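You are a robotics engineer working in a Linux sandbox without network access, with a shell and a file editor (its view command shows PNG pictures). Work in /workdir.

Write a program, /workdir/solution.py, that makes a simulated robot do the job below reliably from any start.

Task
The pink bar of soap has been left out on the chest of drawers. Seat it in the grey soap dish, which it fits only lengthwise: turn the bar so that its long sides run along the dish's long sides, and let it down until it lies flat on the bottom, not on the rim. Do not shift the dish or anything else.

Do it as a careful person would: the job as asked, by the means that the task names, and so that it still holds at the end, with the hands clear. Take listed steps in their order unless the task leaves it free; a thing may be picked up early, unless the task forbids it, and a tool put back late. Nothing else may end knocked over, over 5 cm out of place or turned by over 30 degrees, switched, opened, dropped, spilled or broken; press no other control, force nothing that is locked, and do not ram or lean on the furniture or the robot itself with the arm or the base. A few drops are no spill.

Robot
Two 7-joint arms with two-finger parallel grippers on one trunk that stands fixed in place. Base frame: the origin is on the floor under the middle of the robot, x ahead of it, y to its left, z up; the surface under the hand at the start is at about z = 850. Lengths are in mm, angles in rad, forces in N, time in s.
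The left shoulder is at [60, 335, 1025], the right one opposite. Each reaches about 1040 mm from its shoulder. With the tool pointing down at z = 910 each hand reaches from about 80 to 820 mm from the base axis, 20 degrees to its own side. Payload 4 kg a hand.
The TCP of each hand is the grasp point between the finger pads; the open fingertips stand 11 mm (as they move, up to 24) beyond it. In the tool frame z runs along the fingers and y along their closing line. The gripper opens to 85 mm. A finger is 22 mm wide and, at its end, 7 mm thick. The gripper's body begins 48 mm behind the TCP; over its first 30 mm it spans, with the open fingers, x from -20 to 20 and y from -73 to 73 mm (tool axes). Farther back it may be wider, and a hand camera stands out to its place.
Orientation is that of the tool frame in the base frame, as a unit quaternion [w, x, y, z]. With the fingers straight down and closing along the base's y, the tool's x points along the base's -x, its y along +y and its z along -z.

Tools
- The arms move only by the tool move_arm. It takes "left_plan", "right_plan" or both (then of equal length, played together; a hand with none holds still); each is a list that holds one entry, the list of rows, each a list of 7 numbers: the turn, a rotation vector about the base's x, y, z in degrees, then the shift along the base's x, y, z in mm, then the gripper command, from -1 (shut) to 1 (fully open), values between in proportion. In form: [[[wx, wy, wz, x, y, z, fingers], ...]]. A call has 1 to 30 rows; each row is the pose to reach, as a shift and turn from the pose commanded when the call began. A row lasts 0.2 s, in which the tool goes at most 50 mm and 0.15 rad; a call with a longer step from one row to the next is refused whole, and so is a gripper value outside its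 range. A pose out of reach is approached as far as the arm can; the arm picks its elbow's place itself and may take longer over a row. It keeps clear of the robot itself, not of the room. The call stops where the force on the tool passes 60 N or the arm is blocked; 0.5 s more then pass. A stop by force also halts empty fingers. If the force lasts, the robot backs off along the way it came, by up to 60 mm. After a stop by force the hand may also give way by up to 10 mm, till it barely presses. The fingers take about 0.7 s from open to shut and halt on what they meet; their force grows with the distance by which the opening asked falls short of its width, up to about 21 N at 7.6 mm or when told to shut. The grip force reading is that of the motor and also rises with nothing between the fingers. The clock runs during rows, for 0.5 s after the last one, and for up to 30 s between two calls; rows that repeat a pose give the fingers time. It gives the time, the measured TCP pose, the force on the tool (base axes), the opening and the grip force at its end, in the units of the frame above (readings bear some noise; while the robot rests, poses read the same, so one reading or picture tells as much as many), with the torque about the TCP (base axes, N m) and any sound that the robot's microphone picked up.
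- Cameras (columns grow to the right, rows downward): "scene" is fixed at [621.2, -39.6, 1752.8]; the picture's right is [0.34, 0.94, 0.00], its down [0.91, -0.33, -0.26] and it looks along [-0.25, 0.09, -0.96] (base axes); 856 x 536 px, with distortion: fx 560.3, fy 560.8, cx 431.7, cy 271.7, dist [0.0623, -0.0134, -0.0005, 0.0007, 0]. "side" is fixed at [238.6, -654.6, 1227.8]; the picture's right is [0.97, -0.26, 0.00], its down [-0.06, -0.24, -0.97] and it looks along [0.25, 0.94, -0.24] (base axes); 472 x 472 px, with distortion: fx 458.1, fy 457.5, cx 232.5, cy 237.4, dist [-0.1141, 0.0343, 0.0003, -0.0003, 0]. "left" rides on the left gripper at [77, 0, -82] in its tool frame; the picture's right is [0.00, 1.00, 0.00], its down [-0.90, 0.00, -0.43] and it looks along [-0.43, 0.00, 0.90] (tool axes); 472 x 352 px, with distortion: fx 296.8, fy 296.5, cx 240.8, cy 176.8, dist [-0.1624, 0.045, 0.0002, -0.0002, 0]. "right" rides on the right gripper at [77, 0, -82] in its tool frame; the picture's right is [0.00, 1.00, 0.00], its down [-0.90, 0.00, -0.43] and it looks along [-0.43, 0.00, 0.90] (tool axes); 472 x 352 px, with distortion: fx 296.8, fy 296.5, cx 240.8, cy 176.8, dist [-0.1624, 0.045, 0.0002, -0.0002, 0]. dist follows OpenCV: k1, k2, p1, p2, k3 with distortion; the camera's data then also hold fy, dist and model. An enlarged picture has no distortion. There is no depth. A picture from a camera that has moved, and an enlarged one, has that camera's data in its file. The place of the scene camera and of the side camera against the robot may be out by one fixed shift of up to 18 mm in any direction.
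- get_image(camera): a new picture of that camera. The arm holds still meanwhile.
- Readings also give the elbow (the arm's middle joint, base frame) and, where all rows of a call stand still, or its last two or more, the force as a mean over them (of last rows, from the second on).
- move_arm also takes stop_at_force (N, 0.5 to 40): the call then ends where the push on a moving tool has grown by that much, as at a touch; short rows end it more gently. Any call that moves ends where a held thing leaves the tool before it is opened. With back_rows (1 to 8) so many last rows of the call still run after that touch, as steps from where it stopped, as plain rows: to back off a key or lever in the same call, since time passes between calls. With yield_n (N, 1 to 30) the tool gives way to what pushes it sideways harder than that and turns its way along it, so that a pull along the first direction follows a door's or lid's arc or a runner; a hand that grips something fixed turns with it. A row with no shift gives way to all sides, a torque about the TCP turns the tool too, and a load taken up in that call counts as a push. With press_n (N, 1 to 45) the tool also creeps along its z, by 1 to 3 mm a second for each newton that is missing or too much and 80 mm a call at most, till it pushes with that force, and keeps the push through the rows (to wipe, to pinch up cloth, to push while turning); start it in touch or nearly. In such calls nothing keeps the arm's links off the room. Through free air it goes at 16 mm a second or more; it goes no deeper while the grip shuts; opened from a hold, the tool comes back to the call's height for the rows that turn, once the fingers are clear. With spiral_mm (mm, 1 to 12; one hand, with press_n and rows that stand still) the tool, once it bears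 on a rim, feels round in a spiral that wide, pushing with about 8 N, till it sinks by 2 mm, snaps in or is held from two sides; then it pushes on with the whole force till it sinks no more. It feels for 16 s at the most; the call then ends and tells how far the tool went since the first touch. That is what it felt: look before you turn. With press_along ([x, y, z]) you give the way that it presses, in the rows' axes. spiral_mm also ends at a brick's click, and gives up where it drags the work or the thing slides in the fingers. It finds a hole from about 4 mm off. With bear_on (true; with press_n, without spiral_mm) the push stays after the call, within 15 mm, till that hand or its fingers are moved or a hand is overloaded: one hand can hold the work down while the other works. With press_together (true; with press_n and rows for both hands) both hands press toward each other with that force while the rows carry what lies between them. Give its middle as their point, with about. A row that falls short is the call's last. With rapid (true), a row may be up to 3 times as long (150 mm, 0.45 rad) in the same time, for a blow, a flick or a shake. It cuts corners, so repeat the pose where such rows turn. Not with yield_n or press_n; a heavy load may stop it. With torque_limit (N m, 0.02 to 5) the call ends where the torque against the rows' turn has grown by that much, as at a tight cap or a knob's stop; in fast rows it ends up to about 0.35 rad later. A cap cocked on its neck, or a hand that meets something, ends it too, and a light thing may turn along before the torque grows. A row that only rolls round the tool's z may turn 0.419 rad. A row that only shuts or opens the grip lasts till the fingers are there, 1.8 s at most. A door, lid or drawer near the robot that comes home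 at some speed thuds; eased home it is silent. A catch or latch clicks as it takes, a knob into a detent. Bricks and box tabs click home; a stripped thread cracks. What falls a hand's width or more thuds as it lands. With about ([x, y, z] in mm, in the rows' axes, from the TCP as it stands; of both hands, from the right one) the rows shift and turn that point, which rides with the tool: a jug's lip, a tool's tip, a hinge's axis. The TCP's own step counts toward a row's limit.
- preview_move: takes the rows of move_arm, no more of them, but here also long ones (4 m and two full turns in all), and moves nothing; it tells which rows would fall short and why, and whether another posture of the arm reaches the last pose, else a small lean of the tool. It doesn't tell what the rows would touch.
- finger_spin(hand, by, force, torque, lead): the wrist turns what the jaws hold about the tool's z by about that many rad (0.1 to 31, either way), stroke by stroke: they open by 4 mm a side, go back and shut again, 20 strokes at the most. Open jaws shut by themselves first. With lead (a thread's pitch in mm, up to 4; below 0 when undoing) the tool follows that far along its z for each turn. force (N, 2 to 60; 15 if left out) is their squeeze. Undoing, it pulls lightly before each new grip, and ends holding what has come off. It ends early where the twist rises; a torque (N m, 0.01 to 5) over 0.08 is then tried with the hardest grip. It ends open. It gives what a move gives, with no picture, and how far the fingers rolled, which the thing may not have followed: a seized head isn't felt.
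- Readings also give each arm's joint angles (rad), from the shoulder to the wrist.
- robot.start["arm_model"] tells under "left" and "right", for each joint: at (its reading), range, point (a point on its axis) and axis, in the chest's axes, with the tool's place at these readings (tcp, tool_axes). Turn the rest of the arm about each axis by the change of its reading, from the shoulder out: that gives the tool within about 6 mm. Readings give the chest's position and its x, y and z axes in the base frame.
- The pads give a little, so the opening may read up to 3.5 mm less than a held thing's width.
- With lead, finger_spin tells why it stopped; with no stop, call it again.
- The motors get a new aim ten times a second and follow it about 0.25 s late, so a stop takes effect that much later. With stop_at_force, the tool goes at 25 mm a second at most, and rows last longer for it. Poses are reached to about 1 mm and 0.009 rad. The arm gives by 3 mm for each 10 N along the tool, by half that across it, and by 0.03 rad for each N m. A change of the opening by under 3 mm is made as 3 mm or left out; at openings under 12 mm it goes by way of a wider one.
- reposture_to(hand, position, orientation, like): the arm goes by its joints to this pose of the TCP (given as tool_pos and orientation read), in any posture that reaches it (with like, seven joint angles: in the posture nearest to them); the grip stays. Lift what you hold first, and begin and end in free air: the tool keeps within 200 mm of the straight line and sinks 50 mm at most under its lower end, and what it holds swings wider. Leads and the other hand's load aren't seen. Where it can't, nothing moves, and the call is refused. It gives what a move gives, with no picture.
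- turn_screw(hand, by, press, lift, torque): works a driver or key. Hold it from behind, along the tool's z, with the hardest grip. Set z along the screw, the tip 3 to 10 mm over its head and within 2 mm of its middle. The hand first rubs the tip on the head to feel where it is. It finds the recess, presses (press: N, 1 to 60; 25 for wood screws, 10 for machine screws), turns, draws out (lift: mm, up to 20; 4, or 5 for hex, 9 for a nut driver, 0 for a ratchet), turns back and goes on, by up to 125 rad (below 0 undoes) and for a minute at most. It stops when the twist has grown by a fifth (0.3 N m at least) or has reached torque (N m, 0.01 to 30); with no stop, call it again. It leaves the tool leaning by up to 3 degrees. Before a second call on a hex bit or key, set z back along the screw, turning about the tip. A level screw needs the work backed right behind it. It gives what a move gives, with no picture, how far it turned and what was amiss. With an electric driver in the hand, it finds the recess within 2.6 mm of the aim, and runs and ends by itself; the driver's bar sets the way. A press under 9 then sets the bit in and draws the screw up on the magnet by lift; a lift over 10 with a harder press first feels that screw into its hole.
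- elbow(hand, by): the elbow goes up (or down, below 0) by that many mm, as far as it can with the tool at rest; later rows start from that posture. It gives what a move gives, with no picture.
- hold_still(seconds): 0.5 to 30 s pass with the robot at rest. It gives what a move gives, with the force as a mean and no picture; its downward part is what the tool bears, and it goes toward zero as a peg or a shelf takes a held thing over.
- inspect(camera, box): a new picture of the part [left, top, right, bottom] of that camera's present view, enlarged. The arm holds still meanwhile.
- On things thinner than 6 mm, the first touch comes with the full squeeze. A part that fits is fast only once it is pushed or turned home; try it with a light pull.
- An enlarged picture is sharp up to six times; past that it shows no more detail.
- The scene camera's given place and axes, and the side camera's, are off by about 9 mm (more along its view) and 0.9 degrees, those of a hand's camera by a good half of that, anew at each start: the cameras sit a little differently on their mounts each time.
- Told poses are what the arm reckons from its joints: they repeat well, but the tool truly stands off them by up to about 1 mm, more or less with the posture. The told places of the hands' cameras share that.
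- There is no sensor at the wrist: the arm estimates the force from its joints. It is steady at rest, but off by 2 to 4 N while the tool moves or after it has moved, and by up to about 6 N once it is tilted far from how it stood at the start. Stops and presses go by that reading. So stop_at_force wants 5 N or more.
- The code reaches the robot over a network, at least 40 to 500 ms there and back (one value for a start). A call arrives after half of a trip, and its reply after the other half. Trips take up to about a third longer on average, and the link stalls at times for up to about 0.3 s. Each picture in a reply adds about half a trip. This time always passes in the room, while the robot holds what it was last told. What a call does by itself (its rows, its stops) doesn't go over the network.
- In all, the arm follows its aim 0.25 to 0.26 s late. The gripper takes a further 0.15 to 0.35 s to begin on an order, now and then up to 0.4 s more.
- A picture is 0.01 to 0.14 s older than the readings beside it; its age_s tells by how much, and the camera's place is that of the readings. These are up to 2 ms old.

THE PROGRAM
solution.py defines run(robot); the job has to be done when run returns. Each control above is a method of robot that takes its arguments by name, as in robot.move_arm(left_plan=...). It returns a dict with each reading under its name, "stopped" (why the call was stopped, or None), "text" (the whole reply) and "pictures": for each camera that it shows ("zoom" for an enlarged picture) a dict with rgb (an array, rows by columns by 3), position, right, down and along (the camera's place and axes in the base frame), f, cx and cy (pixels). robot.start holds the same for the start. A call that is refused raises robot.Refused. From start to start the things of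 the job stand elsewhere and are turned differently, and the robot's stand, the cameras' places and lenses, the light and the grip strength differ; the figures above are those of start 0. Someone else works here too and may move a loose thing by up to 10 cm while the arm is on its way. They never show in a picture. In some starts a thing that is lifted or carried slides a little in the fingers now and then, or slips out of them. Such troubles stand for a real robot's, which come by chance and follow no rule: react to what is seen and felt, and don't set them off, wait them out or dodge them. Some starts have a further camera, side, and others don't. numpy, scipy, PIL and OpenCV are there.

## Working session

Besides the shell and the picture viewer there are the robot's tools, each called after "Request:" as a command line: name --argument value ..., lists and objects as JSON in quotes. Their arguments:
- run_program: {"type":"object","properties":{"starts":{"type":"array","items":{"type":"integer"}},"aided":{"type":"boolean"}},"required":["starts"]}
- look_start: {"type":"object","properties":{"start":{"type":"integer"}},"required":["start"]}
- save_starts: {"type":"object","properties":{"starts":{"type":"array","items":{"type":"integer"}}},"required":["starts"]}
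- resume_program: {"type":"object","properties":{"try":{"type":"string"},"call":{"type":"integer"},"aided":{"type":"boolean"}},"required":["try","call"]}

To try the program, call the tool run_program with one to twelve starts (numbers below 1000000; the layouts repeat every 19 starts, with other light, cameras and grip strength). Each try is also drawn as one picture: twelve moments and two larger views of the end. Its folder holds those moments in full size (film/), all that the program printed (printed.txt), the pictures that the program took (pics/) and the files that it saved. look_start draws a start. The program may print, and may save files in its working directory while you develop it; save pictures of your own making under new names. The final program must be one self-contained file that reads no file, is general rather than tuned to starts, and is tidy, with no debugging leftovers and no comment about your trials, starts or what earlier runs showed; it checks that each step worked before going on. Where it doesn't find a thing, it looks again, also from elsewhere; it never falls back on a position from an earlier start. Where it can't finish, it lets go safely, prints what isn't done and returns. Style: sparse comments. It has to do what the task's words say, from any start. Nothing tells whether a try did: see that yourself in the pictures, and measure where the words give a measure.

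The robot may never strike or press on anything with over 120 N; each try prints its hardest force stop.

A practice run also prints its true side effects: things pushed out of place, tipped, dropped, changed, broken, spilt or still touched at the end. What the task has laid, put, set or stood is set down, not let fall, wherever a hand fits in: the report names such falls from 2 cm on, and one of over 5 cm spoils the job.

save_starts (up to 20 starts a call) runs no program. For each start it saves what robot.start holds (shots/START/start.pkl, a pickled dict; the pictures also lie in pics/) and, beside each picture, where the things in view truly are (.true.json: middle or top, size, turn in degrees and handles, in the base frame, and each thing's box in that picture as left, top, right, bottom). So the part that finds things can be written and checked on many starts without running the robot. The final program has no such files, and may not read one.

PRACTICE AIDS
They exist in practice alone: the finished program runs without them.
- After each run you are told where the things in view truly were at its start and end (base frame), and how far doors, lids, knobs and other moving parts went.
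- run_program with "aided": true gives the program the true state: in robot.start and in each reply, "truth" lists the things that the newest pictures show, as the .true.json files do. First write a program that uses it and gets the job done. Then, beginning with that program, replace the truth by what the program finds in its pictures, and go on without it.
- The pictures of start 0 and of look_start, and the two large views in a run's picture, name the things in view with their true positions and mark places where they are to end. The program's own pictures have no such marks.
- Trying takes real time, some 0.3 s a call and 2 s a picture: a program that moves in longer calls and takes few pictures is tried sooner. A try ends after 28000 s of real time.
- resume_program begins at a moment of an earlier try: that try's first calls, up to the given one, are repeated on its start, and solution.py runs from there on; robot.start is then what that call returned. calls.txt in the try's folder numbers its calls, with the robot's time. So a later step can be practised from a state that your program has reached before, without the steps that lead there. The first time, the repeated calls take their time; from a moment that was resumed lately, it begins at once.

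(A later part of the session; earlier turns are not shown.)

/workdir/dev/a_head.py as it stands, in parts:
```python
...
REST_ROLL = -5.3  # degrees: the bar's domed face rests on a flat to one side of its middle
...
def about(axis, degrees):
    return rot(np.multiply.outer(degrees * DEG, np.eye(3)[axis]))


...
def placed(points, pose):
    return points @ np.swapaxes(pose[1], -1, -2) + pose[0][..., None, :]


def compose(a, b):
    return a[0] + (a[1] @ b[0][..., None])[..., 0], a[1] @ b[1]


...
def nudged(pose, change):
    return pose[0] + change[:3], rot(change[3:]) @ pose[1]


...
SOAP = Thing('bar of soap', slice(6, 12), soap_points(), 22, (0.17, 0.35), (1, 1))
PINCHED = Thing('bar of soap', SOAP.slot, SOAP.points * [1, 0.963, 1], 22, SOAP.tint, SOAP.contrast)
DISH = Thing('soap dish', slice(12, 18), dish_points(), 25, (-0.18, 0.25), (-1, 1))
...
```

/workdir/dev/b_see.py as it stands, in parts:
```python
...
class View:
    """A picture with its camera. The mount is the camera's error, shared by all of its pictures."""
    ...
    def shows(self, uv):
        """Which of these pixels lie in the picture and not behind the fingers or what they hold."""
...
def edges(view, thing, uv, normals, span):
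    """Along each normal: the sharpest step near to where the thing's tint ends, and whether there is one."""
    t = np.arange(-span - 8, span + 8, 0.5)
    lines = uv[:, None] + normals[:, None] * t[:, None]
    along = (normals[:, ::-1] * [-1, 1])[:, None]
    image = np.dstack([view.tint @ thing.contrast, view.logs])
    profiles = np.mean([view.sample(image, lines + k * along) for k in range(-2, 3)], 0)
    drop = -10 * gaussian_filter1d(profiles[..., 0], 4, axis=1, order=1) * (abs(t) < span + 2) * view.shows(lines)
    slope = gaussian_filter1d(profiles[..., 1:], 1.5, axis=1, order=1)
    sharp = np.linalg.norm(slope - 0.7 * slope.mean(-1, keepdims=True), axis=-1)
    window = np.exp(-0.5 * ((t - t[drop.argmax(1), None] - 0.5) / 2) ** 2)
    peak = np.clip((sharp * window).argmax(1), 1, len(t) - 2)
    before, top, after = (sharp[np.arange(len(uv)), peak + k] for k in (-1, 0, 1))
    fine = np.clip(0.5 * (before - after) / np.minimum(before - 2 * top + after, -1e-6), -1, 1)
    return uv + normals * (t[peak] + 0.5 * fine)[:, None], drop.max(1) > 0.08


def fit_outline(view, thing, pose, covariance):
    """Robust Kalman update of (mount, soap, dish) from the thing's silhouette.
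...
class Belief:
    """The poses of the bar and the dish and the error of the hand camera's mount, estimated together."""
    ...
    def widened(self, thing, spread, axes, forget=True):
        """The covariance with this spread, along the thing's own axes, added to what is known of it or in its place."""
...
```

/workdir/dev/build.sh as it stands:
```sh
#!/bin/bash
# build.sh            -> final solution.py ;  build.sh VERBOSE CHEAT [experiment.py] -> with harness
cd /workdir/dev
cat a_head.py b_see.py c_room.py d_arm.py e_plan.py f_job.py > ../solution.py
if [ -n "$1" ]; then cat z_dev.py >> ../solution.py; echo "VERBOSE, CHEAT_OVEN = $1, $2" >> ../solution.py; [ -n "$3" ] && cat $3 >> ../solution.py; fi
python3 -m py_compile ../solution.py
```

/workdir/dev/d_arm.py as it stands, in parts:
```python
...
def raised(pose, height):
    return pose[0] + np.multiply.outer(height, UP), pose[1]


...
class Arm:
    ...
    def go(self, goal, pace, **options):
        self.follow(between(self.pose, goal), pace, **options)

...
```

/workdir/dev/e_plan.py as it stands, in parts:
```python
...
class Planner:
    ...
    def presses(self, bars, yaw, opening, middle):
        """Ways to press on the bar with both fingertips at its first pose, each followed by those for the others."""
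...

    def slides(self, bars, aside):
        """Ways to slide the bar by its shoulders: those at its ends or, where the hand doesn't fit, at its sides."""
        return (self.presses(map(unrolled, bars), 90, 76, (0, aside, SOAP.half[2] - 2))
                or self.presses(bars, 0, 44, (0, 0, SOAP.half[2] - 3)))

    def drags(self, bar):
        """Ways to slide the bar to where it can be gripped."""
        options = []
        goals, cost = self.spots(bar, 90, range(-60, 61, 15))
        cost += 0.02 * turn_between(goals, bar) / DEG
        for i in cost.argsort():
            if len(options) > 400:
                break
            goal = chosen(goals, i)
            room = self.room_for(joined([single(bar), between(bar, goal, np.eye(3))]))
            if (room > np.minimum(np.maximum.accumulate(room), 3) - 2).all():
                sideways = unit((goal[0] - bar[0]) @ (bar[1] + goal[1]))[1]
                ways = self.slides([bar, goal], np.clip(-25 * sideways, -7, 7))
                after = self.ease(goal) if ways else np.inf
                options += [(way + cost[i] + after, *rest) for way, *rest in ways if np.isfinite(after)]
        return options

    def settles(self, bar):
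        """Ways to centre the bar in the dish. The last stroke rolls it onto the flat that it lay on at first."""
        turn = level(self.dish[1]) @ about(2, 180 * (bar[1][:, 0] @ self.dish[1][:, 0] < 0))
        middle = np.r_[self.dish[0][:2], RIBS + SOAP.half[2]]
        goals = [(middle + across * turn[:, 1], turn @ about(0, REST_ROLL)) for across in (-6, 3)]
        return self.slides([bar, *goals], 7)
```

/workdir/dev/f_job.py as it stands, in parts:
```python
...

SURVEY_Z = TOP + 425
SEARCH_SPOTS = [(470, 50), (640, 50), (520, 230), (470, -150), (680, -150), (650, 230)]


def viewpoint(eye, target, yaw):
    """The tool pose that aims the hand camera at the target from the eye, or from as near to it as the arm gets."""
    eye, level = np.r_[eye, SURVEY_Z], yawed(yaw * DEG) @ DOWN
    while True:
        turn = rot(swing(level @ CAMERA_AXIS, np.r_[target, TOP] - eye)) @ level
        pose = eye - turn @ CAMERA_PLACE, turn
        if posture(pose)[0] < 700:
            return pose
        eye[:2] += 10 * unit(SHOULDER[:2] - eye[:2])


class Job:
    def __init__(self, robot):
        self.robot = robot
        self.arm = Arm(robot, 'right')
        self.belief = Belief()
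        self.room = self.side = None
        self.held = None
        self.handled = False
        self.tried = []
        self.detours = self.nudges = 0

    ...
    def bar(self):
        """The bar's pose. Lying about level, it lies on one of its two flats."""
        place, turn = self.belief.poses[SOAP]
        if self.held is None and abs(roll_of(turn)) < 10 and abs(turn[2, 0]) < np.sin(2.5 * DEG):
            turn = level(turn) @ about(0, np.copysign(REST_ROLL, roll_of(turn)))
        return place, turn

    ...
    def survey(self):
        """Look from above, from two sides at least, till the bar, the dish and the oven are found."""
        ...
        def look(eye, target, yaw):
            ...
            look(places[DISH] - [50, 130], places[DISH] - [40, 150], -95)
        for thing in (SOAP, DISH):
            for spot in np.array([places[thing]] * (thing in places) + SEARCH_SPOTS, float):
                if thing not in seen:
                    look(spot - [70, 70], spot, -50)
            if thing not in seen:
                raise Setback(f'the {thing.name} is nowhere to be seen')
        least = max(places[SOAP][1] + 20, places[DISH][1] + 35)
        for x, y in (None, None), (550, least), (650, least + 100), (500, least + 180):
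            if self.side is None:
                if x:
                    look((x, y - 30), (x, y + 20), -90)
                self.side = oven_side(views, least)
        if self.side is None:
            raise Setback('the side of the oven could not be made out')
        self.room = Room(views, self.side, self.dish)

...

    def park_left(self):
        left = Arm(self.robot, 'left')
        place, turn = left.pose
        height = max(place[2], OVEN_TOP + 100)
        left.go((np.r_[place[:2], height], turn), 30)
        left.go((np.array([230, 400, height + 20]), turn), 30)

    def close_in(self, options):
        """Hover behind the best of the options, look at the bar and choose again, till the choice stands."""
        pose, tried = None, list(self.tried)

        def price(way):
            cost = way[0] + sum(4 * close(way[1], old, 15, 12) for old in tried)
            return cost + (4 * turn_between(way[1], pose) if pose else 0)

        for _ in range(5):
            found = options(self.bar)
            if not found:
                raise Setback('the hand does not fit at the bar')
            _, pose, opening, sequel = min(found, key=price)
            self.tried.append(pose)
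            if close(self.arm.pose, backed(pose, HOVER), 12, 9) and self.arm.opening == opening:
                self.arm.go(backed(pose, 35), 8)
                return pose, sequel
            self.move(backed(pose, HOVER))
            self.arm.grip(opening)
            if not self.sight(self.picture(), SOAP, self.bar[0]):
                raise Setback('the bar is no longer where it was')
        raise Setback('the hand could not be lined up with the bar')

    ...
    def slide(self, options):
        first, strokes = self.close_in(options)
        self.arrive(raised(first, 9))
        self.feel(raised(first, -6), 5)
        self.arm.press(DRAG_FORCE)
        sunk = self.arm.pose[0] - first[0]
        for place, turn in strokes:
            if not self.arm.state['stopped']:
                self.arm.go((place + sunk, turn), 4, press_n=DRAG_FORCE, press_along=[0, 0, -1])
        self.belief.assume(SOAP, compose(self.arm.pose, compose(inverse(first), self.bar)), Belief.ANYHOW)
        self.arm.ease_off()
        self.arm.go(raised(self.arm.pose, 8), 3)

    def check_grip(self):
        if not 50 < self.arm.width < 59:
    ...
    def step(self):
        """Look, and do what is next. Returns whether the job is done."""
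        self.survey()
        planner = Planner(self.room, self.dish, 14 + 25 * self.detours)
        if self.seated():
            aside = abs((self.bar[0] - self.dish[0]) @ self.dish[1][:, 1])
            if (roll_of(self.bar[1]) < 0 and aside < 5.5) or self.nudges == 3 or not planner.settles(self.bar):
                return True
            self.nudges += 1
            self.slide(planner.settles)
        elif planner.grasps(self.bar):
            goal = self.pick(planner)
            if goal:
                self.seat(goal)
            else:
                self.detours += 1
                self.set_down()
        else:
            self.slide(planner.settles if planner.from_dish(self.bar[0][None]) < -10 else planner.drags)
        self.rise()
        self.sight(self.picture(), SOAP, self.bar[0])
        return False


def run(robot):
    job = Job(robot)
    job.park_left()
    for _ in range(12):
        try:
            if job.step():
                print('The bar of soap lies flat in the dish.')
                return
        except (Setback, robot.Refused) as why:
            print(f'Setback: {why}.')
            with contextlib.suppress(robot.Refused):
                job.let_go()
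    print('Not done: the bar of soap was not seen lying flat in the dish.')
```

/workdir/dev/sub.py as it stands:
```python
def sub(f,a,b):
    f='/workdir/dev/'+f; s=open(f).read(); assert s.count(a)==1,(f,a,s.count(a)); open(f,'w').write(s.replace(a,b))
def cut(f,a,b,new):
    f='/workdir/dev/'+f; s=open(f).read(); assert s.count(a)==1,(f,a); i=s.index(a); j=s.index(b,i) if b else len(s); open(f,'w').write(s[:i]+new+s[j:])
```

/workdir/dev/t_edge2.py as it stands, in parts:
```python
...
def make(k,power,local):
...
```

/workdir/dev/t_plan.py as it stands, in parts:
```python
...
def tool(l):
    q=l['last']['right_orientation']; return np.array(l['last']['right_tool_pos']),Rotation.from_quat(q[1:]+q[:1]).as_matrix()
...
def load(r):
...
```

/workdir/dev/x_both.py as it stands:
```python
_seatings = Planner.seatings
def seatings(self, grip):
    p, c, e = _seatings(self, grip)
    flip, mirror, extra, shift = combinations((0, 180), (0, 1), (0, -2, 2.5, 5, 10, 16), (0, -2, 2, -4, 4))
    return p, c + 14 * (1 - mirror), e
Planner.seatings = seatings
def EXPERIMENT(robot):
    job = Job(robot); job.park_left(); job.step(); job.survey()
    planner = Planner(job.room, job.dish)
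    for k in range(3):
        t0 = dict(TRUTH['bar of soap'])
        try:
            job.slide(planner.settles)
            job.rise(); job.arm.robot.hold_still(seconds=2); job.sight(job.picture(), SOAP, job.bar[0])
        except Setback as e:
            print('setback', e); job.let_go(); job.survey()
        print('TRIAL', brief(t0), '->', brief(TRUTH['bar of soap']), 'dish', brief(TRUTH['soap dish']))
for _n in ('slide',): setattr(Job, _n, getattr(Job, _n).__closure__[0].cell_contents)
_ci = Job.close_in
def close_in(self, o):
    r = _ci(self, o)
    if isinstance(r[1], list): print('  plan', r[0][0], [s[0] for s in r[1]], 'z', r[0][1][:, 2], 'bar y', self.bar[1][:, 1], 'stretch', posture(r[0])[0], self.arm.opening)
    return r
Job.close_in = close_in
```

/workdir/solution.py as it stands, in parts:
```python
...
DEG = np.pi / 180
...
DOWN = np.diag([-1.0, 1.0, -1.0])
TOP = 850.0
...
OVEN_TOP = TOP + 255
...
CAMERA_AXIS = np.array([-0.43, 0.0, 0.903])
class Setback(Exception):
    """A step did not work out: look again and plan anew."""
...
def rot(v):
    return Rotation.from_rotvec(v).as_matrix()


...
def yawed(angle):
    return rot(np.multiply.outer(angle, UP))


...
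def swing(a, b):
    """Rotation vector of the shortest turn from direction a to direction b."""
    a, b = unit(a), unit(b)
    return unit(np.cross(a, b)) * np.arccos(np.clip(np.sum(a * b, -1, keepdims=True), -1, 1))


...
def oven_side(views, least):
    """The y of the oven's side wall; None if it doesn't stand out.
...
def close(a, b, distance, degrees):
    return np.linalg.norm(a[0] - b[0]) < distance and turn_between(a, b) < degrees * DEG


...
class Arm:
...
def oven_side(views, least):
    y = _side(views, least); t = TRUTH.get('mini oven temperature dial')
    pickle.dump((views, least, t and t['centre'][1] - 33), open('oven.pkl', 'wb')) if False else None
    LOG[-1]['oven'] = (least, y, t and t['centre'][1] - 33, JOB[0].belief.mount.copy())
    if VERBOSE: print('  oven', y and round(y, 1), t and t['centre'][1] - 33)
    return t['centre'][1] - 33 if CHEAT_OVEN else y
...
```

```bash
cd /workdir && cat > dev/t_edge3.py <<'E'
import sys; sys.path.insert(0,'/workdir/dev')
src=open('/workdir/dev/t_edge2.py').read().split('for a in eval')[0]; exec(src)
import random; random.seed(2)
S=[]
for r in sorted(glob.glob('runs/0[123]*')):
    if r<'runs/013': continue
    try: L=pickle.load(open(r+'/log.pkl','rb'))
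    except Exception: continue
    c={'dish':[],'held':[],'under':[]}
    for l in L:
        for f in l.get('fits',[]):
            if not f[1]: continue
            k=('under' if l['held'] is not None else 'dish') if 'dish' in f[0] else 'held' if l['held'] is not None else None
            if k: c[k].append((k,l,f))
    for k in c:
        random.shuffle(c[k]); S+=c[k][:2 if k=='dish' else 1]
old=t_plan.edges
for name,e in (('old',old),('new',make(.7,1,True))):
    t_plan.edges=e; rng=np.random.default_rng(0); R={}
    for k,l,f in S:
        h=hid(l)
        if k=='under': h.append(placed(SOAP.points,compose(tool(l),l['held'])))
        v=View(l['pic'],f[3],h); th=PINCHED if k=='held' else DISH
        g=f[2][0]+np.r_[rng.normal(0,1 if k=='held' else 2.5,2),0],about(2,rng.normal(0,.5 if k=='held' else 3))@f[2][1]
        b=Belief(); b.covariance[:6,:6]*=0.1
        ch,cov,vis,fit=fit_outline(v,th,g,b.widened(th,Belief.GRIPPED if k=='held' else Belief.FLAT,g[1]))
        p=nudged(g,ch[th.slot]); R.setdefault(k,[]).append((np.linalg.norm(p[0]-f[2][0]),fit/max(vis,.01)))
    for k,r in R.items():
        r=np.array(r); print(name,k,len(r),'diff %.2f max %.1f fit %.3f min %.2f'%(r[:,0].mean(),r[:,0].max(),r[:,1].mean(),r[:,1].min()))
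E
python3 dev/t_edge3.py
```

```text
old dish 145 diff 0.09 max 0.8 fit 0.965 min 0.69
old held 48 diff 1.42 max 3.4 fit 0.993 min 0.91
old under 51 diff 0.09 max 0.4 fit 0.996 min 0.94
new dish 145 diff 0.09 max 0.8 fit 0.965 min 0.69
new held 48 diff 1.40 max 3.3 fit 0.998 min 0.97
new under 51 diff 0.09 max 0.4 fit 0.996 min 0.94
```

```bash
cd /workdir/dev && python3 - <<'E'
from sub import *
sub('b_see.py','''    drop = -10 * gaussian_filter1d(profiles[..., 0], 4, axis=1, order=1) * (abs(t) < span + 2) * view.shows(lines)
''','''    light = np.exp(profiles[..., 1:].mean(-1))
    tint = profiles[..., 0] * np.minimum(light / (0.7 * light[:, :4].mean(1, keepdims=True)), 1)  # less in deep shade
    drop = -10 * gaussian_filter1d(tint, 4, axis=1, order=1) * (abs(t) < span + 2) * view.shows(lines)
''')
sub('e_plan.py','''    def slides(self, bars, aside):''','''    def slides(self, bars, opening, aside):''')
sub('e_plan.py','''self.presses(map(unrolled, bars), 90, 76, (0, aside, SOAP.half[2] - 2))''','''self.presses(map(unrolled, bars), 90, opening, (0, aside, SOAP.half[2] - (opening - 64) / 6))''')
sub('e_plan.py','''self.slides([bar, goal], np.clip''','''self.slides([bar, goal], 76, np.clip''')
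sub('e_plan.py','''self.slides([bar, *goals], 7)''','''self.slides([bar, *goals], 70, 7)''')
E
./build.sh 2 0 x_both.py
```

```text
(no output)
```

Request:
run_program --starts '[62,42,47,49]' --aided true

```text
start 62: the program ran to its end; ended at 145 s after 115 calls; force stops 0; side effects: none; picture: runs/035_start62/film.png
truly, at the start (base frame, mm): bar of soap middle [657.0, 64.0, 865.0], turned -36.0 degrees; soap dish middle [798.0, -62.0, 862.0], turned 101.0 degrees; mini oven temperature dial middle [583.0, 159.0, 1042.0], turned to -0.0 degrees (shut 0.0, open 270.0); mini oven timer dial middle [583.0, 159.0, 944.0], turned to 0.0 degrees (shut 0.0, open 270.0); mini oven door middle [597.0, 379.0, 993.0], turned to -0.0 degrees (shut 0.0, open 88.0); polymer clay heart middle [613.0, -65.0, 857.0], turned -100.0 degrees; polymer clay bear middle [615.0, -135.0, 857.0], turned -100.0 degrees; small baking tin middle [614.0, -100.0, 857.0], turned 90.0 degrees
truly, at the end (base frame, mm): bar of soap middle [783.0, -68.0, 874.0], turned -80.0 degrees; soap dish middle [794.0, -63.0, 862.0], turned 101.0 degrees; dial middle [814.0, -230.0, 898.0], turned to 0.0 degrees (shut 0.0, open 355.0); kitchen timer middle [814.0, -230.0, 867.0], turned -90.0 degrees; polymer clay heart middle [613.0, -65.0, 857.0], turned -100.0 degrees; small baking tin middle [614.0, -100.0, 857.0], turned 90.0 degrees; polymer clay bear middle [615.0, -135.0, 857.0], turned -100.0 degrees; mini oven cord middle [993.0, 23.0, 890.0]; mini oven plug middle [1038.0, -50.0, 1050.0], turned -90.0 degrees; top chest drawer middle [710.0, 150.0, 721.0], slid to 0.0 (shut 0.0, open 393.0); mini oven timer dial middle [583.0, 159.0, 944.0], turned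 to 0.0 degrees (shut 0.0, open 270.0); mini oven temperature dial middle [583.0, 159.0, 1042.0], turned to -0.0 degrees (shut 0.0, open 270.0); mini oven door middle [597.0, 379.0, 993.0], turned to -0.0 degrees (shut 0.0, open 88.0); second chest drawer middle [709.0, 150.0, 545.0], slid to 0.0 (shut 0.0, open 393.0)
truly, parts that move: mini oven temperature dial turns from 0 (shut) to 270 (open) degrees: -0 at the start, -0 to -0 on the way, -0 at the end; mini oven timer dial turns from 0 (shut) to 270 (open) degrees: 0 at the start, 0 to 0 on the way, 0 at the end; mini oven door turns from 0 (shut) to 88 (open) degrees: -0 at the start, -0 to -0 on the way, -0 at the end; dial turns from 0 (shut) to 355 (open) degrees: 0 at the start, 0 to 0 on the way, 0 at the end; top chest drawer slides from 0 (shut) to 393 (open) mm: 0 at the start, 0 to 0 on the way, 0 at the end; second chest drawer slides from 0 (shut) to 393 (open) mm: 0 at the start, 0 to 0 on the way, 0 at the end
  pick t41 w 55.2 [717  38 899] y-35 t5 [798 -62 862] y101 t0
  seat t53 w 59.1 [805 -60 874] y-79 t0 [798 -62 862] y101 t0
  plan [814.  -59.2 908. ] [array([800.2, -62.7, 906.8]), array([809. , -61.1, 906.8])] z [ 0.4  0.1 -0.9] bar y [ 1.   0.2 -0.1] stretch 698.8687885867012 70
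TRIAL [805 -60 874] y-79 t0 -> [793 -65 874] y-79 t0 dish [797 -62 862] y101 t0
  plan [797.7 -65.8 908.1] [array([796.3, -63.5, 906.8]), array([805.1, -61.8, 906.8])] z [ 0.6  0.1 -0.8] bar y [ 1.   0.2 -0.1] stretch 621.0145851112354 70
TRIAL [793 -65 874] y-79 t0 -> [789 -62 874] y-79 t0 dish [797 -61 862] y101 t0
  plan [797.9 -61.8 908.1] [array([800.2, -62.7, 906.8]), array([809. , -61.1, 906.8])] z [ 0.4  0.1 -0.9] bar y [ 1.   0.2 -0.1] stretch 683.5305222674665 70
TRIAL [789 -62 874] y-79 t0 -> [783 -68 874] y-80 t0 dish [794 -63 862] y101 t0
cpu 17

start 42: the program ran to its end; ended at 151 s after 110 calls; force stops 0; side effects: none; picture: runs/035_start42/film.png
truly, at the start (base frame, mm): bar of soap middle [449.0, 93.0, 865.0], turned -20.0 degrees; soap dish middle [586.0, -57.0, 862.0], turned -31.0 degrees; mini oven temperature dial middle [383.0, 208.0, 1042.0], turned to -0.0 degrees (shut 0.0, open 270.0); mini oven timer dial middle [383.0, 208.0, 944.0], turned to 0.0 degrees (shut 0.0, open 270.0); mini oven door middle [397.0, 429.0, 993.0], turned to -0.0 degrees (shut 0.0, open 88.0); polymer clay bear middle [392.0, -85.0, 857.0], turned -100.0 degrees; small baking tin middle [391.0, -50.0, 857.0], turned 90.0 degrees; polymer clay heart middle [390.0, -15.0, 857.0], turned -100.0 degrees; dial middle [591.0, -180.0, 898.0], turned to 0.0 degrees (shut 0.0, open 355.0); kitchen timer middle [591.0, -180.0, 867.0], turned -90.0 degrees; top chest drawer middle [510.0, 200.0, 721.0], slid to 0.0 (shut 0.0, open 393.0)
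truly, at the end (base frame, mm): bar of soap middle [583.0, -62.0, 874.0], turned -31.0 degrees; soap dish middle [586.0, -57.0, 862.0], turned -31.0 degrees; dial middle [591.0, -180.0, 898.0], turned to 0.0 degrees (shut 0.0, open 355.0); kitchen timer middle [591.0, -180.0, 867.0], turned -90.0 degrees; polymer clay heart middle [390.0, -15.0, 857.0], turned -100.0 degrees; small baking tin middle [391.0, -50.0, 857.0], turned 90.0 degrees; polymer clay bear middle [392.0, -85.0, 857.0], turned -100.0 degrees; mini oven cord middle [793.0, 72.0, 890.0]; mini oven plug middle [838.0, 0.0, 1050.0], turned -90.0 degrees; mini oven door middle [397.0, 429.0, 993.0], turned to -0.0 degrees (shut 0.0, open 88.0); mini oven temperature dial middle [383.0, 208.0, 1042.0], turned to -0.0 degrees (shut 0.0, open 270.0); mini oven timer dial middle [383.0, 208.0, 944.0], turned to 0.0 degrees (shut 0.0, open 270.0); top chest drawer middle [510.0, 200.0, 721.0], slid to 0.0 (shut 0.0, open 393.0)
truly, parts that move: mini oven temperature dial turns from 0 (shut) to 270 (open) degrees: -0 at the start, -0 to -0 on the way, -0 at the end; mini oven timer dial turns from 0 (shut) to 270 (open) degrees: 0 at the start, 0 to 0 on the way, 0 at the end; mini oven door turns from 0 (shut) to 88 (open) degrees: -0 at the start, -0 to -0 on the way, -0 at the end; dial turns from 0 (shut) to 355 (open) degrees: 0 at the start, 0 to 0 on the way, 0 at the end; top chest drawer slides from 0 (shut) to 393 (open) mm: 0 at the start, 0 to 0 on the way, 0 at the end; second chest drawer slides from 0 (shut) to 393 (open) mm: 0 at the start, 0 to 0 on the way, 0 at the end
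  pick t34 w 53.6 [448  92 903] y-20 t0 [586 -57 862] y-31 t0
  seat t46 w 58.7 [588 -56 874] y-31 t11 [586 -57 862] y-31 t0
  plan [591.6 -49.9 905.5] [array([586.7, -56.5, 904.4]), array([591.3, -48.8, 904.4])] z [ 0.  0. -1.] bar y [0.5 0.9 0.1] stretch 632.4276780988479 70
TRIAL [588 -56 874] y-31 t11 -> [587 -56 874] y-31 t0 dish [586 -57 862] y-31 t0
  plan [591.  -49.8 905.3] [array([586.7, -56.5, 904.4]), array([591.3, -48.8, 904.4])] z [-0. -0. -1.] bar y [ 0.5  0.9 -0.1] stretch 631.9124356426137 70
TRIAL [587 -56 874] y-31 t0 -> [587 -56 874] y-31 t0 dish [586 -57 862] y-31 t0
  plan [587.7 -55.2 906.6] [array([583.6, -61.6, 906. ]), array([588.2, -53.8, 906. ])] z [-0.1 -0.2 -1. ] bar y [ 0.5  0.9 -0.1] stretch 678.5782430583314 70
TRIAL [587 -56 874] y-31 t0 -> [583 -62 874] y-31 t0 dish [586 -57 862] y-31 t0
cpu 17

start 47: the program ran to its end; ended at 164 s after 110 calls; force stops 0; side effects: none; picture: runs/035_start47/film.png
truly, at the start (base frame, mm): bar of soap middle [667.0, 71.0, 865.0], turned -17.0 degrees; soap dish middle [652.0, -50.0, 862.0], turned 90.0 degrees; mini oven temperature dial middle [383.0, 209.0, 1042.0], turned to -0.0 degrees (shut 0.0, open 270.0); mini oven timer dial middle [383.0, 209.0, 944.0], turned to 0.0 degrees (shut 0.0, open 270.0); mini oven door middle [397.0, 429.0, 993.0], turned to -0.0 degrees (shut 0.0, open 88.0); polymer clay bear middle [523.0, -85.0, 857.0], turned -100.0 degrees; small baking tin middle [522.0, -50.0, 857.0], turned 90.0 degrees; polymer clay heart middle [521.0, -15.0, 857.0], turned -100.0 degrees; dial middle [722.0, -180.0, 898.0], turned to 0.0 degrees (shut 0.0, open 355.0); kitchen timer middle [722.0, -180.0, 867.0], turned -90.0 degrees; top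 chest drawer middle [510.0, 200.0, 721.0], slid to 0.0 (shut 0.0, open 393.0); mini oven plug middle [838.0, 0.0, 1050.0], turned -90.0 degrees
truly, at the end (base frame, mm): bar of soap middle [653.0, -51.0, 874.0], turned -89.0 degrees; soap dish middle [652.0, -50.0, 862.0], turned 90.0 degrees; dial middle [722.0, -180.0, 898.0], turned to 0.0 degrees (shut 0.0, open 355.0); kitchen timer middle [722.0, -180.0, 867.0], turned -90.0 degrees; small baking tin middle [522.0, -50.0, 857.0], turned 90.0 degrees; polymer clay heart middle [521.0, -15.0, 857.0], turned -100.0 degrees; polymer clay bear middle [523.0, -85.0, 857.0], turned -100.0 degrees; mini oven cord middle [793.0, 73.0, 890.0]; mini oven plug middle [838.0, 0.0, 1050.0], turned -90.0 degrees; mini oven door middle [397.0, 429.0, 993.0], turned to -0.0 degrees (shut 0.0, open 88.0); mini oven temperature dial middle [383.0, 209.0, 1042.0], turned to -0.0 degrees (shut 0.0, open 270.0); top chest drawer middle [510.0, 200.0, 721.0], slid to 0.0 (shut 0.0, open 393.0); mini oven timer dial middle [383.0, 209.0, 944.0], turned to 0.0 degrees (shut 0.0, open 270.0)
truly, parts that move: mini oven temperature dial turns from 0 (shut) to 270 (open) degrees: -0 at the start, -0 to -0 on the way, -0 at the end; mini oven timer dial turns from 0 (shut) to 270 (open) degrees: 0 at the start, 0 to 0 on the way, 0 at the end; mini oven door turns from 0 (shut) to 88 (open) degrees: -0 at the start, -0 to -0 on the way, -0 at the end; dial turns from 0 (shut) to 355 (open) degrees: 0 at the start, 0 to 0 on the way, 0 at the end; top chest drawer slides from 0 (shut) to 393 (open) mm: 0 at the start, 0 to 0 on the way, 0 at the end; second chest drawer slides from 0 (shut) to 393 (open) mm: 0 at the start, 0 to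 0 on the way, 0 at the end
  pick t37 w 54.4 [666  70 902] y-17 t5 [652 -50 862] y90 t0
  seat t53 w 59.0 [659 -52 874] y-90 t0 [652 -50 862] y90 t0
  plan [666.2 -52.2 904.6] [array([653.2, -51.1, 904.4]), array([662.2, -51.1, 904.4])] z [-0.  0. -1.] bar y [ 1.  -0.  -0.1] stretch 695.1590827755067 70
TRIAL [659 -52 874] y-90 t0 -> [654 -49 874] y-90 t0 dish [652 -50 862] y90 t0
  plan [661.4 -50.3 904.8] [array([653.2, -51.1, 904.4]), array([662.2, -51.1, 904.4])] z [ 0.  0. -1.] bar y [ 1.  -0.  -0.1] stretch 691.8091268224808 70
TRIAL [654 -49 874] y-90 t0 -> [653 -51 874] y-90 t0 dish [652 -50 862] y90 t0
  plan [666.2 -51.5 907.4] [array([659.1, -51.1, 906. ]), array([668.1, -51.1, 906. ])] z [ 0.2 -0.  -1. ] bar y [ 1.  -0.   0.1] stretch 638.9897488473484 70
TRIAL [653 -51 874] y-90 t0 -> [653 -51 874] y-89 t0 dish [652 -50 862] y90 t0
cpu 17

start 49: the program ran to its end; ended at 177 s after 110 calls; force stops 0; side effects: none; picture: runs/035_start49/film.png
truly, at the start (base frame, mm): bar of soap middle [381.0, 122.0, 865.0], turned 130.0 degrees; soap dish middle [595.0, -48.0, 862.0], turned 14.0 degrees; mini oven temperature dial middle [333.0, 209.0, 1042.0], turned to -0.0 degrees (shut 0.0, open 270.0); mini oven timer dial middle [333.0, 209.0, 944.0], turned to 0.0 degrees (shut 0.0, open 270.0); polymer clay bear middle [401.0, -115.0, 857.0], turned -100.0 degrees; mini oven door middle [347.0, 429.0, 993.0], turned to -0.0 degrees (shut 0.0, open 88.0); dial middle [600.0, -210.0, 898.0], turned to 0.0 degrees (shut 0.0, open 355.0); small baking tin middle [400.0, -80.0, 857.0], turned 90.0 degrees; polymer clay heart middle [399.0, -45.0, 857.0], turned -100.0 degrees; kitchen timer middle [600.0, -210.0, 867.0],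 turned -90.0 degrees; mini oven plug middle [788.0, 0.0, 1050.0], turned -90.0 degrees
truly, at the end (base frame, mm): bar of soap middle [597.0, -57.0, 874.0], turned 14.0 degrees; soap dish middle [598.0, -50.0, 862.0], turned 15.0 degrees; dial middle [600.0, -210.0, 898.0], turned to 0.0 degrees (shut 0.0, open 355.0); kitchen timer middle [600.0, -210.0, 867.0], turned -90.0 degrees; mini oven cord middle [743.0, 73.0, 890.0]; polymer clay heart middle [399.0, -45.0, 857.0], turned -100.0 degrees; small baking tin middle [400.0, -80.0, 857.0], turned 90.0 degrees; polymer clay bear middle [401.0, -115.0, 857.0], turned -100.0 degrees; mini oven plug middle [788.0, 0.0, 1050.0], turned -90.0 degrees; mini oven door middle [347.0, 429.0, 993.0], turned to -0.0 degrees (shut 0.0, open 88.0); mini oven temperature dial middle [333.0, 209.0, 1042.0], turned to -0.0 degrees (shut 0.0, open 270.0); top chest drawer middle [460.0, 200.0, 721.0], slid to 0.0 (shut 0.0, open 393.0); mini oven timer dial middle [333.0, 209.0, 944.0], turned to 0.0 degrees (shut 0.0, open 270.0)
truly, parts that move: mini oven temperature dial turns from 0 (shut) to 270 (open) degrees: -0 at the start, -0 to -0 on the way, -0 at the end; mini oven timer dial turns from 0 (shut) to 270 (open) degrees: 0 at the start, 0 to 0 on the way, 0 at the end; mini oven door turns from 0 (shut) to 88 (open) degrees: -0 at the start, -0 to -0 on the way, -0 at the end; dial turns from 0 (shut) to 355 (open) degrees: 0 at the start, 0 to 0 on the way, 0 at the end; top chest drawer slides from 0 (shut) to 393 (open) mm: 0 at the start, 0 to 0 on the way, 0 at the end; second chest drawer slides from 0 (shut) to 393 (open) mm: 0 at the start, 0 to 0 on the way, 0 at the end
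  pick t39 w 53.2 [381 123 903] y130 t0 [595 -48 862] y14 t0
  seat t58 w 59.6 [594 -46 874] y13 t11 [595 -48 862] y14 t0
  plan [592.9 -40.5 905.9] [array([595.3, -49.2, 904.4]), array([593.2, -40.5, 904.4])] z [-0. -0. -1.] bar y [-0.2  1.   0.1] stretch 637.9612352759062 70
TRIAL [594 -46 874] y13 t11 -> [596 -49 874] y14 t11 dish [595 -48 862] y14 t0
  plan [594.7 -43.2 905.8] [array([595.3, -49.2, 904.4]), array([593.2, -40.5, 904.4])] z [-0.  0. -1.] bar y [-0.2  1.   0.1] stretch 638.1472767830979 70
TRIAL [596 -49 874] y14 t11 -> [593 -50 874] y13 t0 dish [595 -49 862] y14 t0
  plan [596.9 -31.4 906.8] [array([593.5, -41.7, 905.3]), array([591.3, -32.9, 905.3])] z [-0.2 -0.  -1. ] bar y [-0.2  1.  -0.2] stretch 696.5162222304393 70
TRIAL [593 -50 874] y13 t0 -> [597 -57 874] y14 t0 dish [598 -50 862] y15 t0
cpu 17
```

```bash
cd /workdir/dev && python3 - <<'E'
from sub import *
cut('e_plan.py','''        goals = [(middle + across * turn[:, 1]''',None,'''        strokes, aside = ((3,), -3) if (bar[0] - middle) @ turn[:, 1] < -3 else ((-5, 4), 7)
        goals = [(middle + across * turn[:, 1], turn @ about(0, REST_ROLL)) for across in strokes]
        return self.slides([bar, *goals], 70, aside)


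''')
sub('f_job.py','''        self.arm.go(raised(self.arm.pose, 8), 3)
''','''        self.arm.go(raised(self.arm.pose, 8), 3)
        self.tried.clear()
''')
E
sed -i 's/for k in range(3):/for k in range(4):/' x_both.py; ./build.sh 2 0 x_both.py
```

```text
(no output)
```

Request:
run_program --starts '[62,81,49]' --aided true

```text
start 62: the program ran to its end; ended at 163 s after 127 calls; force stops 0; side effects: none; picture: runs/036_start62/film.png
truly, at the start (base frame, mm): bar of soap middle [657.0, 64.0, 865.0], turned -36.0 degrees; soap dish middle [798.0, -62.0, 862.0], turned 101.0 degrees; mini oven temperature dial middle [583.0, 159.0, 1042.0], turned to -0.0 degrees (shut 0.0, open 270.0); mini oven timer dial middle [583.0, 159.0, 944.0], turned to 0.0 degrees (shut 0.0, open 270.0); mini oven door middle [597.0, 379.0, 993.0], turned to -0.0 degrees (shut 0.0, open 88.0); polymer clay heart middle [613.0, -65.0, 857.0], turned -100.0 degrees; polymer clay bear middle [615.0, -135.0, 857.0], turned -100.0 degrees; small baking tin middle [614.0, -100.0, 857.0], turned 90.0 degrees
truly, at the end (base frame, mm): bar of soap middle [792.0, -64.0, 874.0], turned -79.0 degrees; soap dish middle [798.0, -62.0, 862.0], turned 101.0 degrees; dial middle [814.0, -230.0, 898.0], turned to 0.0 degrees (shut 0.0, open 355.0); kitchen timer middle [814.0, -230.0, 867.0], turned -90.0 degrees; polymer clay heart middle [613.0, -65.0, 857.0], turned -100.0 degrees; small baking tin middle [614.0, -100.0, 857.0], turned 90.0 degrees; polymer clay bear middle [615.0, -135.0, 857.0], turned -100.0 degrees; mini oven cord middle [993.0, 23.0, 890.0]; mini oven plug middle [1038.0, -50.0, 1050.0], turned -90.0 degrees; top chest drawer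 middle [710.0, 150.0, 721.0], slid to 0.0 (shut 0.0, open 393.0); mini oven timer dial middle [583.0, 159.0, 944.0], turned to 0.0 degrees (shut 0.0, open 270.0); mini oven temperature dial middle [583.0, 159.0, 1042.0], turned to -0.0 degrees (shut 0.0, open 270.0); mini oven door middle [597.0, 379.0, 993.0], turned to -0.0 degrees (shut 0.0, open 88.0); second chest drawer middle [709.0, 150.0, 545.0], slid to 0.0 (shut 0.0, open 393.0)
truly, parts that move: mini oven temperature dial turns from 0 (shut) to 270 (open) degrees: -0 at the start, -0 to -0 on the way, -0 at the end; mini oven timer dial turns from 0 (shut) to 270 (open) degrees: 0 at the start, 0 to 0 on the way, 0 at the end; mini oven door turns from 0 (shut) to 88 (open) degrees: -0 at the start, -0 to -0 on the way, -0 at the end; dial turns from 0 (shut) to 355 (open) degrees: 0 at the start, 0 to 0 on the way, 0 at the end; top chest drawer slides from 0 (shut) to 393 (open) mm: 0 at the start, 0 to 0 on the way, 0 at the end; second chest drawer slides from 0 (shut) to 393 (open) mm: 0 at the start, 0 to 0 on the way, 0 at the end
  pick t35 w 55.2 [657  64 902] y-36 t1 [798 -62 862] y101 t0
  seat t48 w 58.9 [805 -60 874] y-80 t0 [798 -62 862] y101 t0
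  plan [814.1 -60.1 907.9] [array([801.8, -62.4, 906.8]), array([810.7, -60.8, 906.8])] z [ 0.4  0.1 -0.9] bar y [ 1.   0.2 -0.1] stretch 698.8458080639923 70
TRIAL [805 -60 874] y-80 t0 -> [796 -62 874] y-80 t11 dish [798 -62 862] y101 t0
  plan [805.5 -61.7 908.1] [array([801.8, -62.4, 906.8]), array([810.7, -60.8, 906.8])] z [ 0.4  0.1 -0.9] bar y [1.  0.2 0.1] stretch 690.5477633816349 70
TRIAL [796 -62 874] y-80 t11 -> [793 -63 874] y-79 t0 dish [797 -62 862] y101 t0
  plan [794.5 -63.7 907.7] [array([801.8, -62.5, 906.5])] z [ 0.3  0.1 -1. ] bar y [ 1.   0.2 -0.1] stretch 711.2487474308122 70
TRIAL [793 -63 874] y-79 t0 -> [800 -61 874] y-79 t0 dish [798 -62 862] y101 t0
  plan [809.4 -60.9 908. ] [array([801.8, -62.4, 906.8]), array([810.7, -60.8, 906.8])] z [ 0.4  0.1 -0.9] bar y [ 1.   0.2 -0.1] stretch 694.0796929522563 70
TRIAL [800 -61 874] y-79 t0 -> [792 -64 874] y-79 t0 dish [798 -62 862] y101 t0
cpu 18

start 81: the program ran to its end; ended at 195 s after 128 calls; force stops 0; side effects: none; picture: runs/036_start81/film.png
truly, at the start (base frame, mm): bar of soap middle [657.0, 64.0, 865.0], turned -36.0 degrees; soap dish middle [798.0, -62.0, 862.0], turned 101.0 degrees; mini oven temperature dial middle [583.0, 159.0, 1042.0], turned to -0.0 degrees (shut 0.0, open 270.0); polymer clay bear middle [615.0, -135.0, 857.0], turned -100.0 degrees; small baking tin middle [614.0, -100.0, 857.0], turned 90.0 degrees; mini oven timer dial middle [583.0, 159.0, 944.0], turned to 0.0 degrees (shut 0.0, open 270.0); polymer clay heart middle [613.0, -65.0, 857.0], turned -100.0 degrees; mini oven door middle [597.0, 379.0, 993.0], turned to -0.0 degrees (shut 0.0, open 88.0); dial middle [814.0, -230.0, 898.0], turned to 0.0 degrees (shut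 0.0, open 355.0)
truly, at the end (base frame, mm): bar of soap middle [800.0, -62.0, 874.0], turned -79.0 degrees; soap dish middle [798.0, -62.0, 862.0], turned 101.0 degrees; dial middle [814.0, -230.0, 898.0], turned to 0.0 degrees (shut 0.0, open 355.0); kitchen timer middle [814.0, -230.0, 867.0], turned -90.0 degrees; polymer clay heart middle [613.0, -65.0, 857.0], turned -100.0 degrees; small baking tin middle [614.0, -100.0, 857.0], turned 90.0 degrees; polymer clay bear middle [615.0, -135.0, 857.0], turned -100.0 degrees; mini oven cord middle [993.0, 22.0, 890.0]; mini oven timer dial middle [583.0, 159.0, 944.0], turned to 0.0 degrees (shut 0.0, open 270.0); top chest drawer middle [710.0, 150.0, 721.0], slid to 0.0 (shut 0.0, open 393.0); mini oven temperature dial middle [583.0, 159.0, 1042.0], turned to -0.0 degrees (shut 0.0, open 270.0); mini oven door middle [597.0, 379.0, 993.0], turned to -0.0 degrees (shut 0.0, open 88.0); second chest drawer middle [709.0, 150.0, 545.0], slid to 0.0 (shut 0.0, open 393.0)
truly, parts that move: mini oven temperature dial turns from 0 (shut) to 270 (open) degrees: -0 at the start, -0 to -0 on the way, -0 at the end; mini oven timer dial turns from 0 (shut) to 270 (open) degrees: 0 at the start, 0 to 0 on the way, 0 at the end; mini oven door turns from 0 (shut) to 88 (open) degrees: -0 at the start, -0 to -0 on the way, -0 at the end; dial turns from 0 (shut) to 355 (open) degrees: 0 at the start, 0 to 0 on the way, 0 at the end; top chest drawer slides from 0 (shut) to 393 (open) mm: 0 at the start, 0 to 0 on the way, 0 at the end; second chest drawer slides from 0 (shut) to 393 (open) mm: 0 at the start, 0 to 0 on the way, 0 at the end
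  pick t44 w 54.8 [659  63 901] y-36 t0 [798 -62 862] y101 t0
  seat t58 w 58.8 [805 -60 874] y-79 t0 [798 -62 862] y101 t0
  plan [813.8 -57.8 908.1] [array([801.6, -61.1, 906.8]), array([810.4, -59.5, 906.8])] z [ 0.4  0.1 -0.9] bar y [ 1.   0.2 -0.1] stretch 699.2950177684775 70
TRIAL [805 -60 874] y-79 t0 -> [800 -62 874] y-80 t0 dish [798 -62 862] y101 t0
  plan [808.6 -60.2 907.8] [array([801.6, -61.1, 906.8]), array([810.4, -59.5, 906.8])] z [ 0.4  0.1 -0.9] bar y [ 1.   0.2 -0.1] stretch 693.8867778497084 70
TRIAL [800 -62 874] y-80 t0 -> [798 -63 874] y-79 t0 dish [798 -62 862] y101 t0
  plan [810.  -60.  906.7] [array([801.6, -61.1, 906.8]), array([810.4, -59.5, 906.8])] z [ 0.3  0.1 -0.9] bar y [ 1.   0.2 -0.2] stretch 723.8257923583611 70
TRIAL [798 -63 874] y-79 t0 -> [793 -63 874] y-79 t0 dish [798 -62 862] y101 t0
  plan [793.6 -62.4 907.6] [array([801.6, -61.1, 906.5])] z [ 0.3  0.1 -1. ] bar y [ 1.   0.2 -0.1] stretch 710.9630770608746 70
TRIAL [793 -63 874] y-79 t0 -> [800 -62 874] y-79 t0 dish [798 -62 862] y101 t0
cpu 17

start 49: the program ran to its end; ended at 31 s after 22 calls; force stops 0; side effects: none; picture: runs/036_start49/film.png
truly, at the start (base frame, mm): bar of soap middle [381.0, 122.0, 865.0], turned 130.0 degrees; soap dish middle [595.0, -48.0, 862.0], turned 14.0 degrees; mini oven temperature dial middle [333.0, 209.0, 1042.0], turned to -0.0 degrees (shut 0.0, open 270.0); mini oven timer dial middle [333.0, 209.0, 944.0], turned to 0.0 degrees (shut 0.0, open 270.0); polymer clay bear middle [401.0, -115.0, 857.0], turned -100.0 degrees; mini oven door middle [347.0, 429.0, 993.0], turned to -0.0 degrees (shut 0.0, open 88.0); dial middle [600.0, -210.0, 898.0], turned to 0.0 degrees (shut 0.0, open 355.0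); small baking tin middle [400.0, -80.0, 857.0], turned 90.0 degrees; polymer clay heart middle [399.0, -45.0, 857.0], turned -100.0 degrees; kitchen timer middle [600.0, -210.0, 867.0], turned -90.0 degrees; mini oven plug middle [788.0, 0.0, 1050.0], turned -90.0 degrees
truly, at the end (base frame, mm): bar of soap middle [476.0, 91.0, 865.0], turned 124.0 degrees; soap dish middle [595.0, -48.0, 862.0], turned 14.0 degrees; mini oven timer dial middle [333.0, 209.0, 944.0], turned to 0.0 degrees (shut 0.0, open 270.0); polymer clay heart middle [399.0, -45.0, 857.0], turned -100.0 degrees; mini oven temperature dial middle [333.0, 209.0, 1042.0], turned to -0.0 degrees (shut 0.0, open 270.0); small baking tin middle [400.0, -80.0, 857.0], turned 90.0 degrees; polymer clay bear middle [401.0, -115.0, 857.0], turned -100.0 degrees; top chest drawer middle [460.0, 200.0, 721.0], slid to 0.0 (shut 0.0, open 393.0); mini oven door middle [347.0, 429.0, 993.0], turned to -0.0 degrees (shut 0.0, open 88.0); mini oven cord middle [743.0, 73.0, 890.0]; dial middle [600.0, -210.0, 898.0], turned to 0.0 degrees (shut 0.0, open 355.0); kitchen timer middle [600.0, -210.0, 867.0], turned -90.0 degrees; second chest drawer middle [459.0, 200.0, 545.0], slid to 0.0 (shut 0.0, open 393.0); mini oven plug middle [788.0, 0.0, 1050.0], turned -90.0 degrees
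truly, parts that move: mini oven temperature dial turns from 0 (shut) to 270 (open) degrees: -0 at the start, -0 to -0 on the way, -0 at the end; mini oven timer dial turns from 0 (shut) to 270 (open) degrees: 0 at the start, 0 to 0 on the way, 0 at the end; mini oven door turns from 0 (shut) to 88 (open) degrees: -0 at the start, -0 to -0 on the way, -0 at the end; dial turns from 0 (shut) to 355 (open) degrees: 0 at the start, 0 to 0 on the way, 0 at the end; top chest drawer slides from 0 (shut) to 393 (open) mm: 0 at the start, 0 to 0 on the way, 0 at the end; second chest drawer slides from 0 (shut) to 393 (open) mm: 0 at the start, 0 to 0 on the way, 0 at the end
  pick t30 w 70.3 [476  91 865] y124 t0 [595 -48 862] y14 t0
Traceback (most recent call last):
  File "solution.py", line 1124, in g
    try: return f(self, *a, **k)
                ~^^^^^^^^^^^^^^^
  File "solution.py", line 967, in pick
    grasp, seat = self.close_in(planner.grasps)
                  ~~~~~~~~~~~~~^^^^^^^^^^^^^^^^
  File "solution.py", line 1164, in close_in
    r = _ci(self, o)
  File "solution.py", line 932, in close_in
    raise Setback('the bar is no longer where it was')
<run_path>.Setback: the bar is no longer where it was
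cpu 7
```

```bash
cd /workdir && python3 - <<'E'
import pickle,glob,numpy as np
P=[];Q=[];O=set()
for f in sorted(glob.glob('shots/*/start.pkl')):
    s=pickle.load(open(f,'rb')); P.append(s['left_tool_pos']); Q.append(s['right_tool_pos']); O.add(tuple(np.round(s['left_orientation'],2))+tuple(np.round(s['right_orientation'],2)))
P=np.array(P);Q=np.array(Q); print(len(P),P.min(0),P.max(0),Q.min(0),Q.max(0),len(O),list(O)[:3])
E
sed -n 1,12p runs/036_start81/calls.txt | cut -c1-250; ls runs/036_start81
```

```text
59 [ 300.3  111.4 1088.7] [ 440.6  427.7 1195.6] [ 346.7 -214.4 1065.2] [ 456.1   14.8 1194. ] 1 [(np.float64(0.0), np.float64(0.0), np.float64(1.0), np.float64(0.0), np.float64(0.0), np.float64(0.0), np.float64(1.0), np.float64(0.0))]
1 1.4 s move_arm
2 4.4 s move_arm
3 5.8 s move_arm
4 6.1 s get_image
5 7.3 s preview_move
6 9.8 s move_arm
7 10.1 s get_image
8 10.8 s inspect
9 11.7 s inspect
10 12.1 s preview_move
11 15.5 s move_arm
12 15.8 s get_image
calls.txt
film
film.png
full.txt
log.pkl
pics
printed.txt
solution.py
```

```bash
cd /workdir/dev && python3 - <<'E'
from sub import *
cut('f_job.py','''    def park_left(self):''','''    def close_in''','''    def park_left(self):
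        """Take the left hand up over the oven's height and out of the right one's way."""
        place, turn = self.left.pose
        if not close(self.left.pose, (PARKED, turn), 25, 5):
            self.left.go((np.r_[place[:2], PARKED[2] - 20], turn), 30)
            self.left.go((PARKED, turn), 30)
        if not close(self.left.pose, (PARKED, turn), 25, 5):
            raise Setback('the left hand did not get out of the way')

''')
sub('f_job.py','''SURVEY_Z = TOP + 425
''','''SURVEY_Z = TOP + 425
PARKED = np.array([230.0, 400.0, OVEN_TOP + 120])
''')
sub('f_job.py','''        self.arm = Arm(robot, 'right')
''','''        self.arm, self.left = Arm(robot, 'right'), Arm(robot, 'left')
''')
sub('f_job.py','''    job.park_left()
''','')
sub('f_job.py','''        self.survey()
        planner''','''        self.park_left()
        self.survey()
        planner''')
sub('f_job.py','''    eye, level = np.r_[eye, SURVEY_Z], yawed(yaw * DEG) @ DOWN
    while True:
        turn = rot(swing(level @ CAMERA_AXIS, np.r_[target, TOP] - eye)) @ level''','''    eye, plumb = np.r_[eye, SURVEY_Z], yawed(yaw * DEG) @ DOWN
    while True:
        turn = rot(swing(plumb @ CAMERA_AXIS, np.r_[target, TOP] - eye)) @ plumb''')
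cut('f_job.py','''        for x, y in (None, None), (550''','''        if self.side is None:
            raise''','''        self.side = self.side or oven_side(views, least)
        for x, y in (550, least), (650, least + 100), (500, least + 180):
            if self.side is None:
                look((x, y - 30), (x, y + 20), -90)
                self.side = oven_side(views, least)
''')
E
./build.sh; cd ..; awk 'length>120{print FILENAME": "FNR": "length}' solution.py; wc -l solution.py; python3 - <<'E'
import ast,re
src=open('/workdir/solution.py').read(); t=ast.parse(src)
names=set()
for n in ast.walk(t):
    if isinstance(n,(ast.FunctionDef,ast.ClassDef)): names.add(n.name)
    if isinstance(n,ast.Name) and isinstance(n.ctx,ast.Store): names.add(n.id)
    if isinstance(n,ast.Attribute) and isinstance(n.ctx,ast.Store): names.add(n.attr)
    if isinstance(n,(ast.Import,ast.ImportFrom)): names|={a.asname or a.name for a in n.names}
print([n for n in names if len(re.findall(r'\b'+n+r'\b',src))<2])
for f in ast.walk(t):
    if isinstance(f,ast.FunctionDef):
        st={n.id for n in ast.walk(f) if isinstance(n,ast.Name) and isinstance(n.ctx,ast.Store)}|{a.arg for a in f.args.args}
        ld={n.id for n in ast.walk(f) if isinstance(n,ast.Name) and isinstance(n.ctx,ast.Load)}
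        u=st-ld-{'_','self'}
        if u: print(f.name,u)
E
cd dev; ./build.sh 1 0
```

```text
1076 solution.py
['binary_fill_holes', 'run']
```

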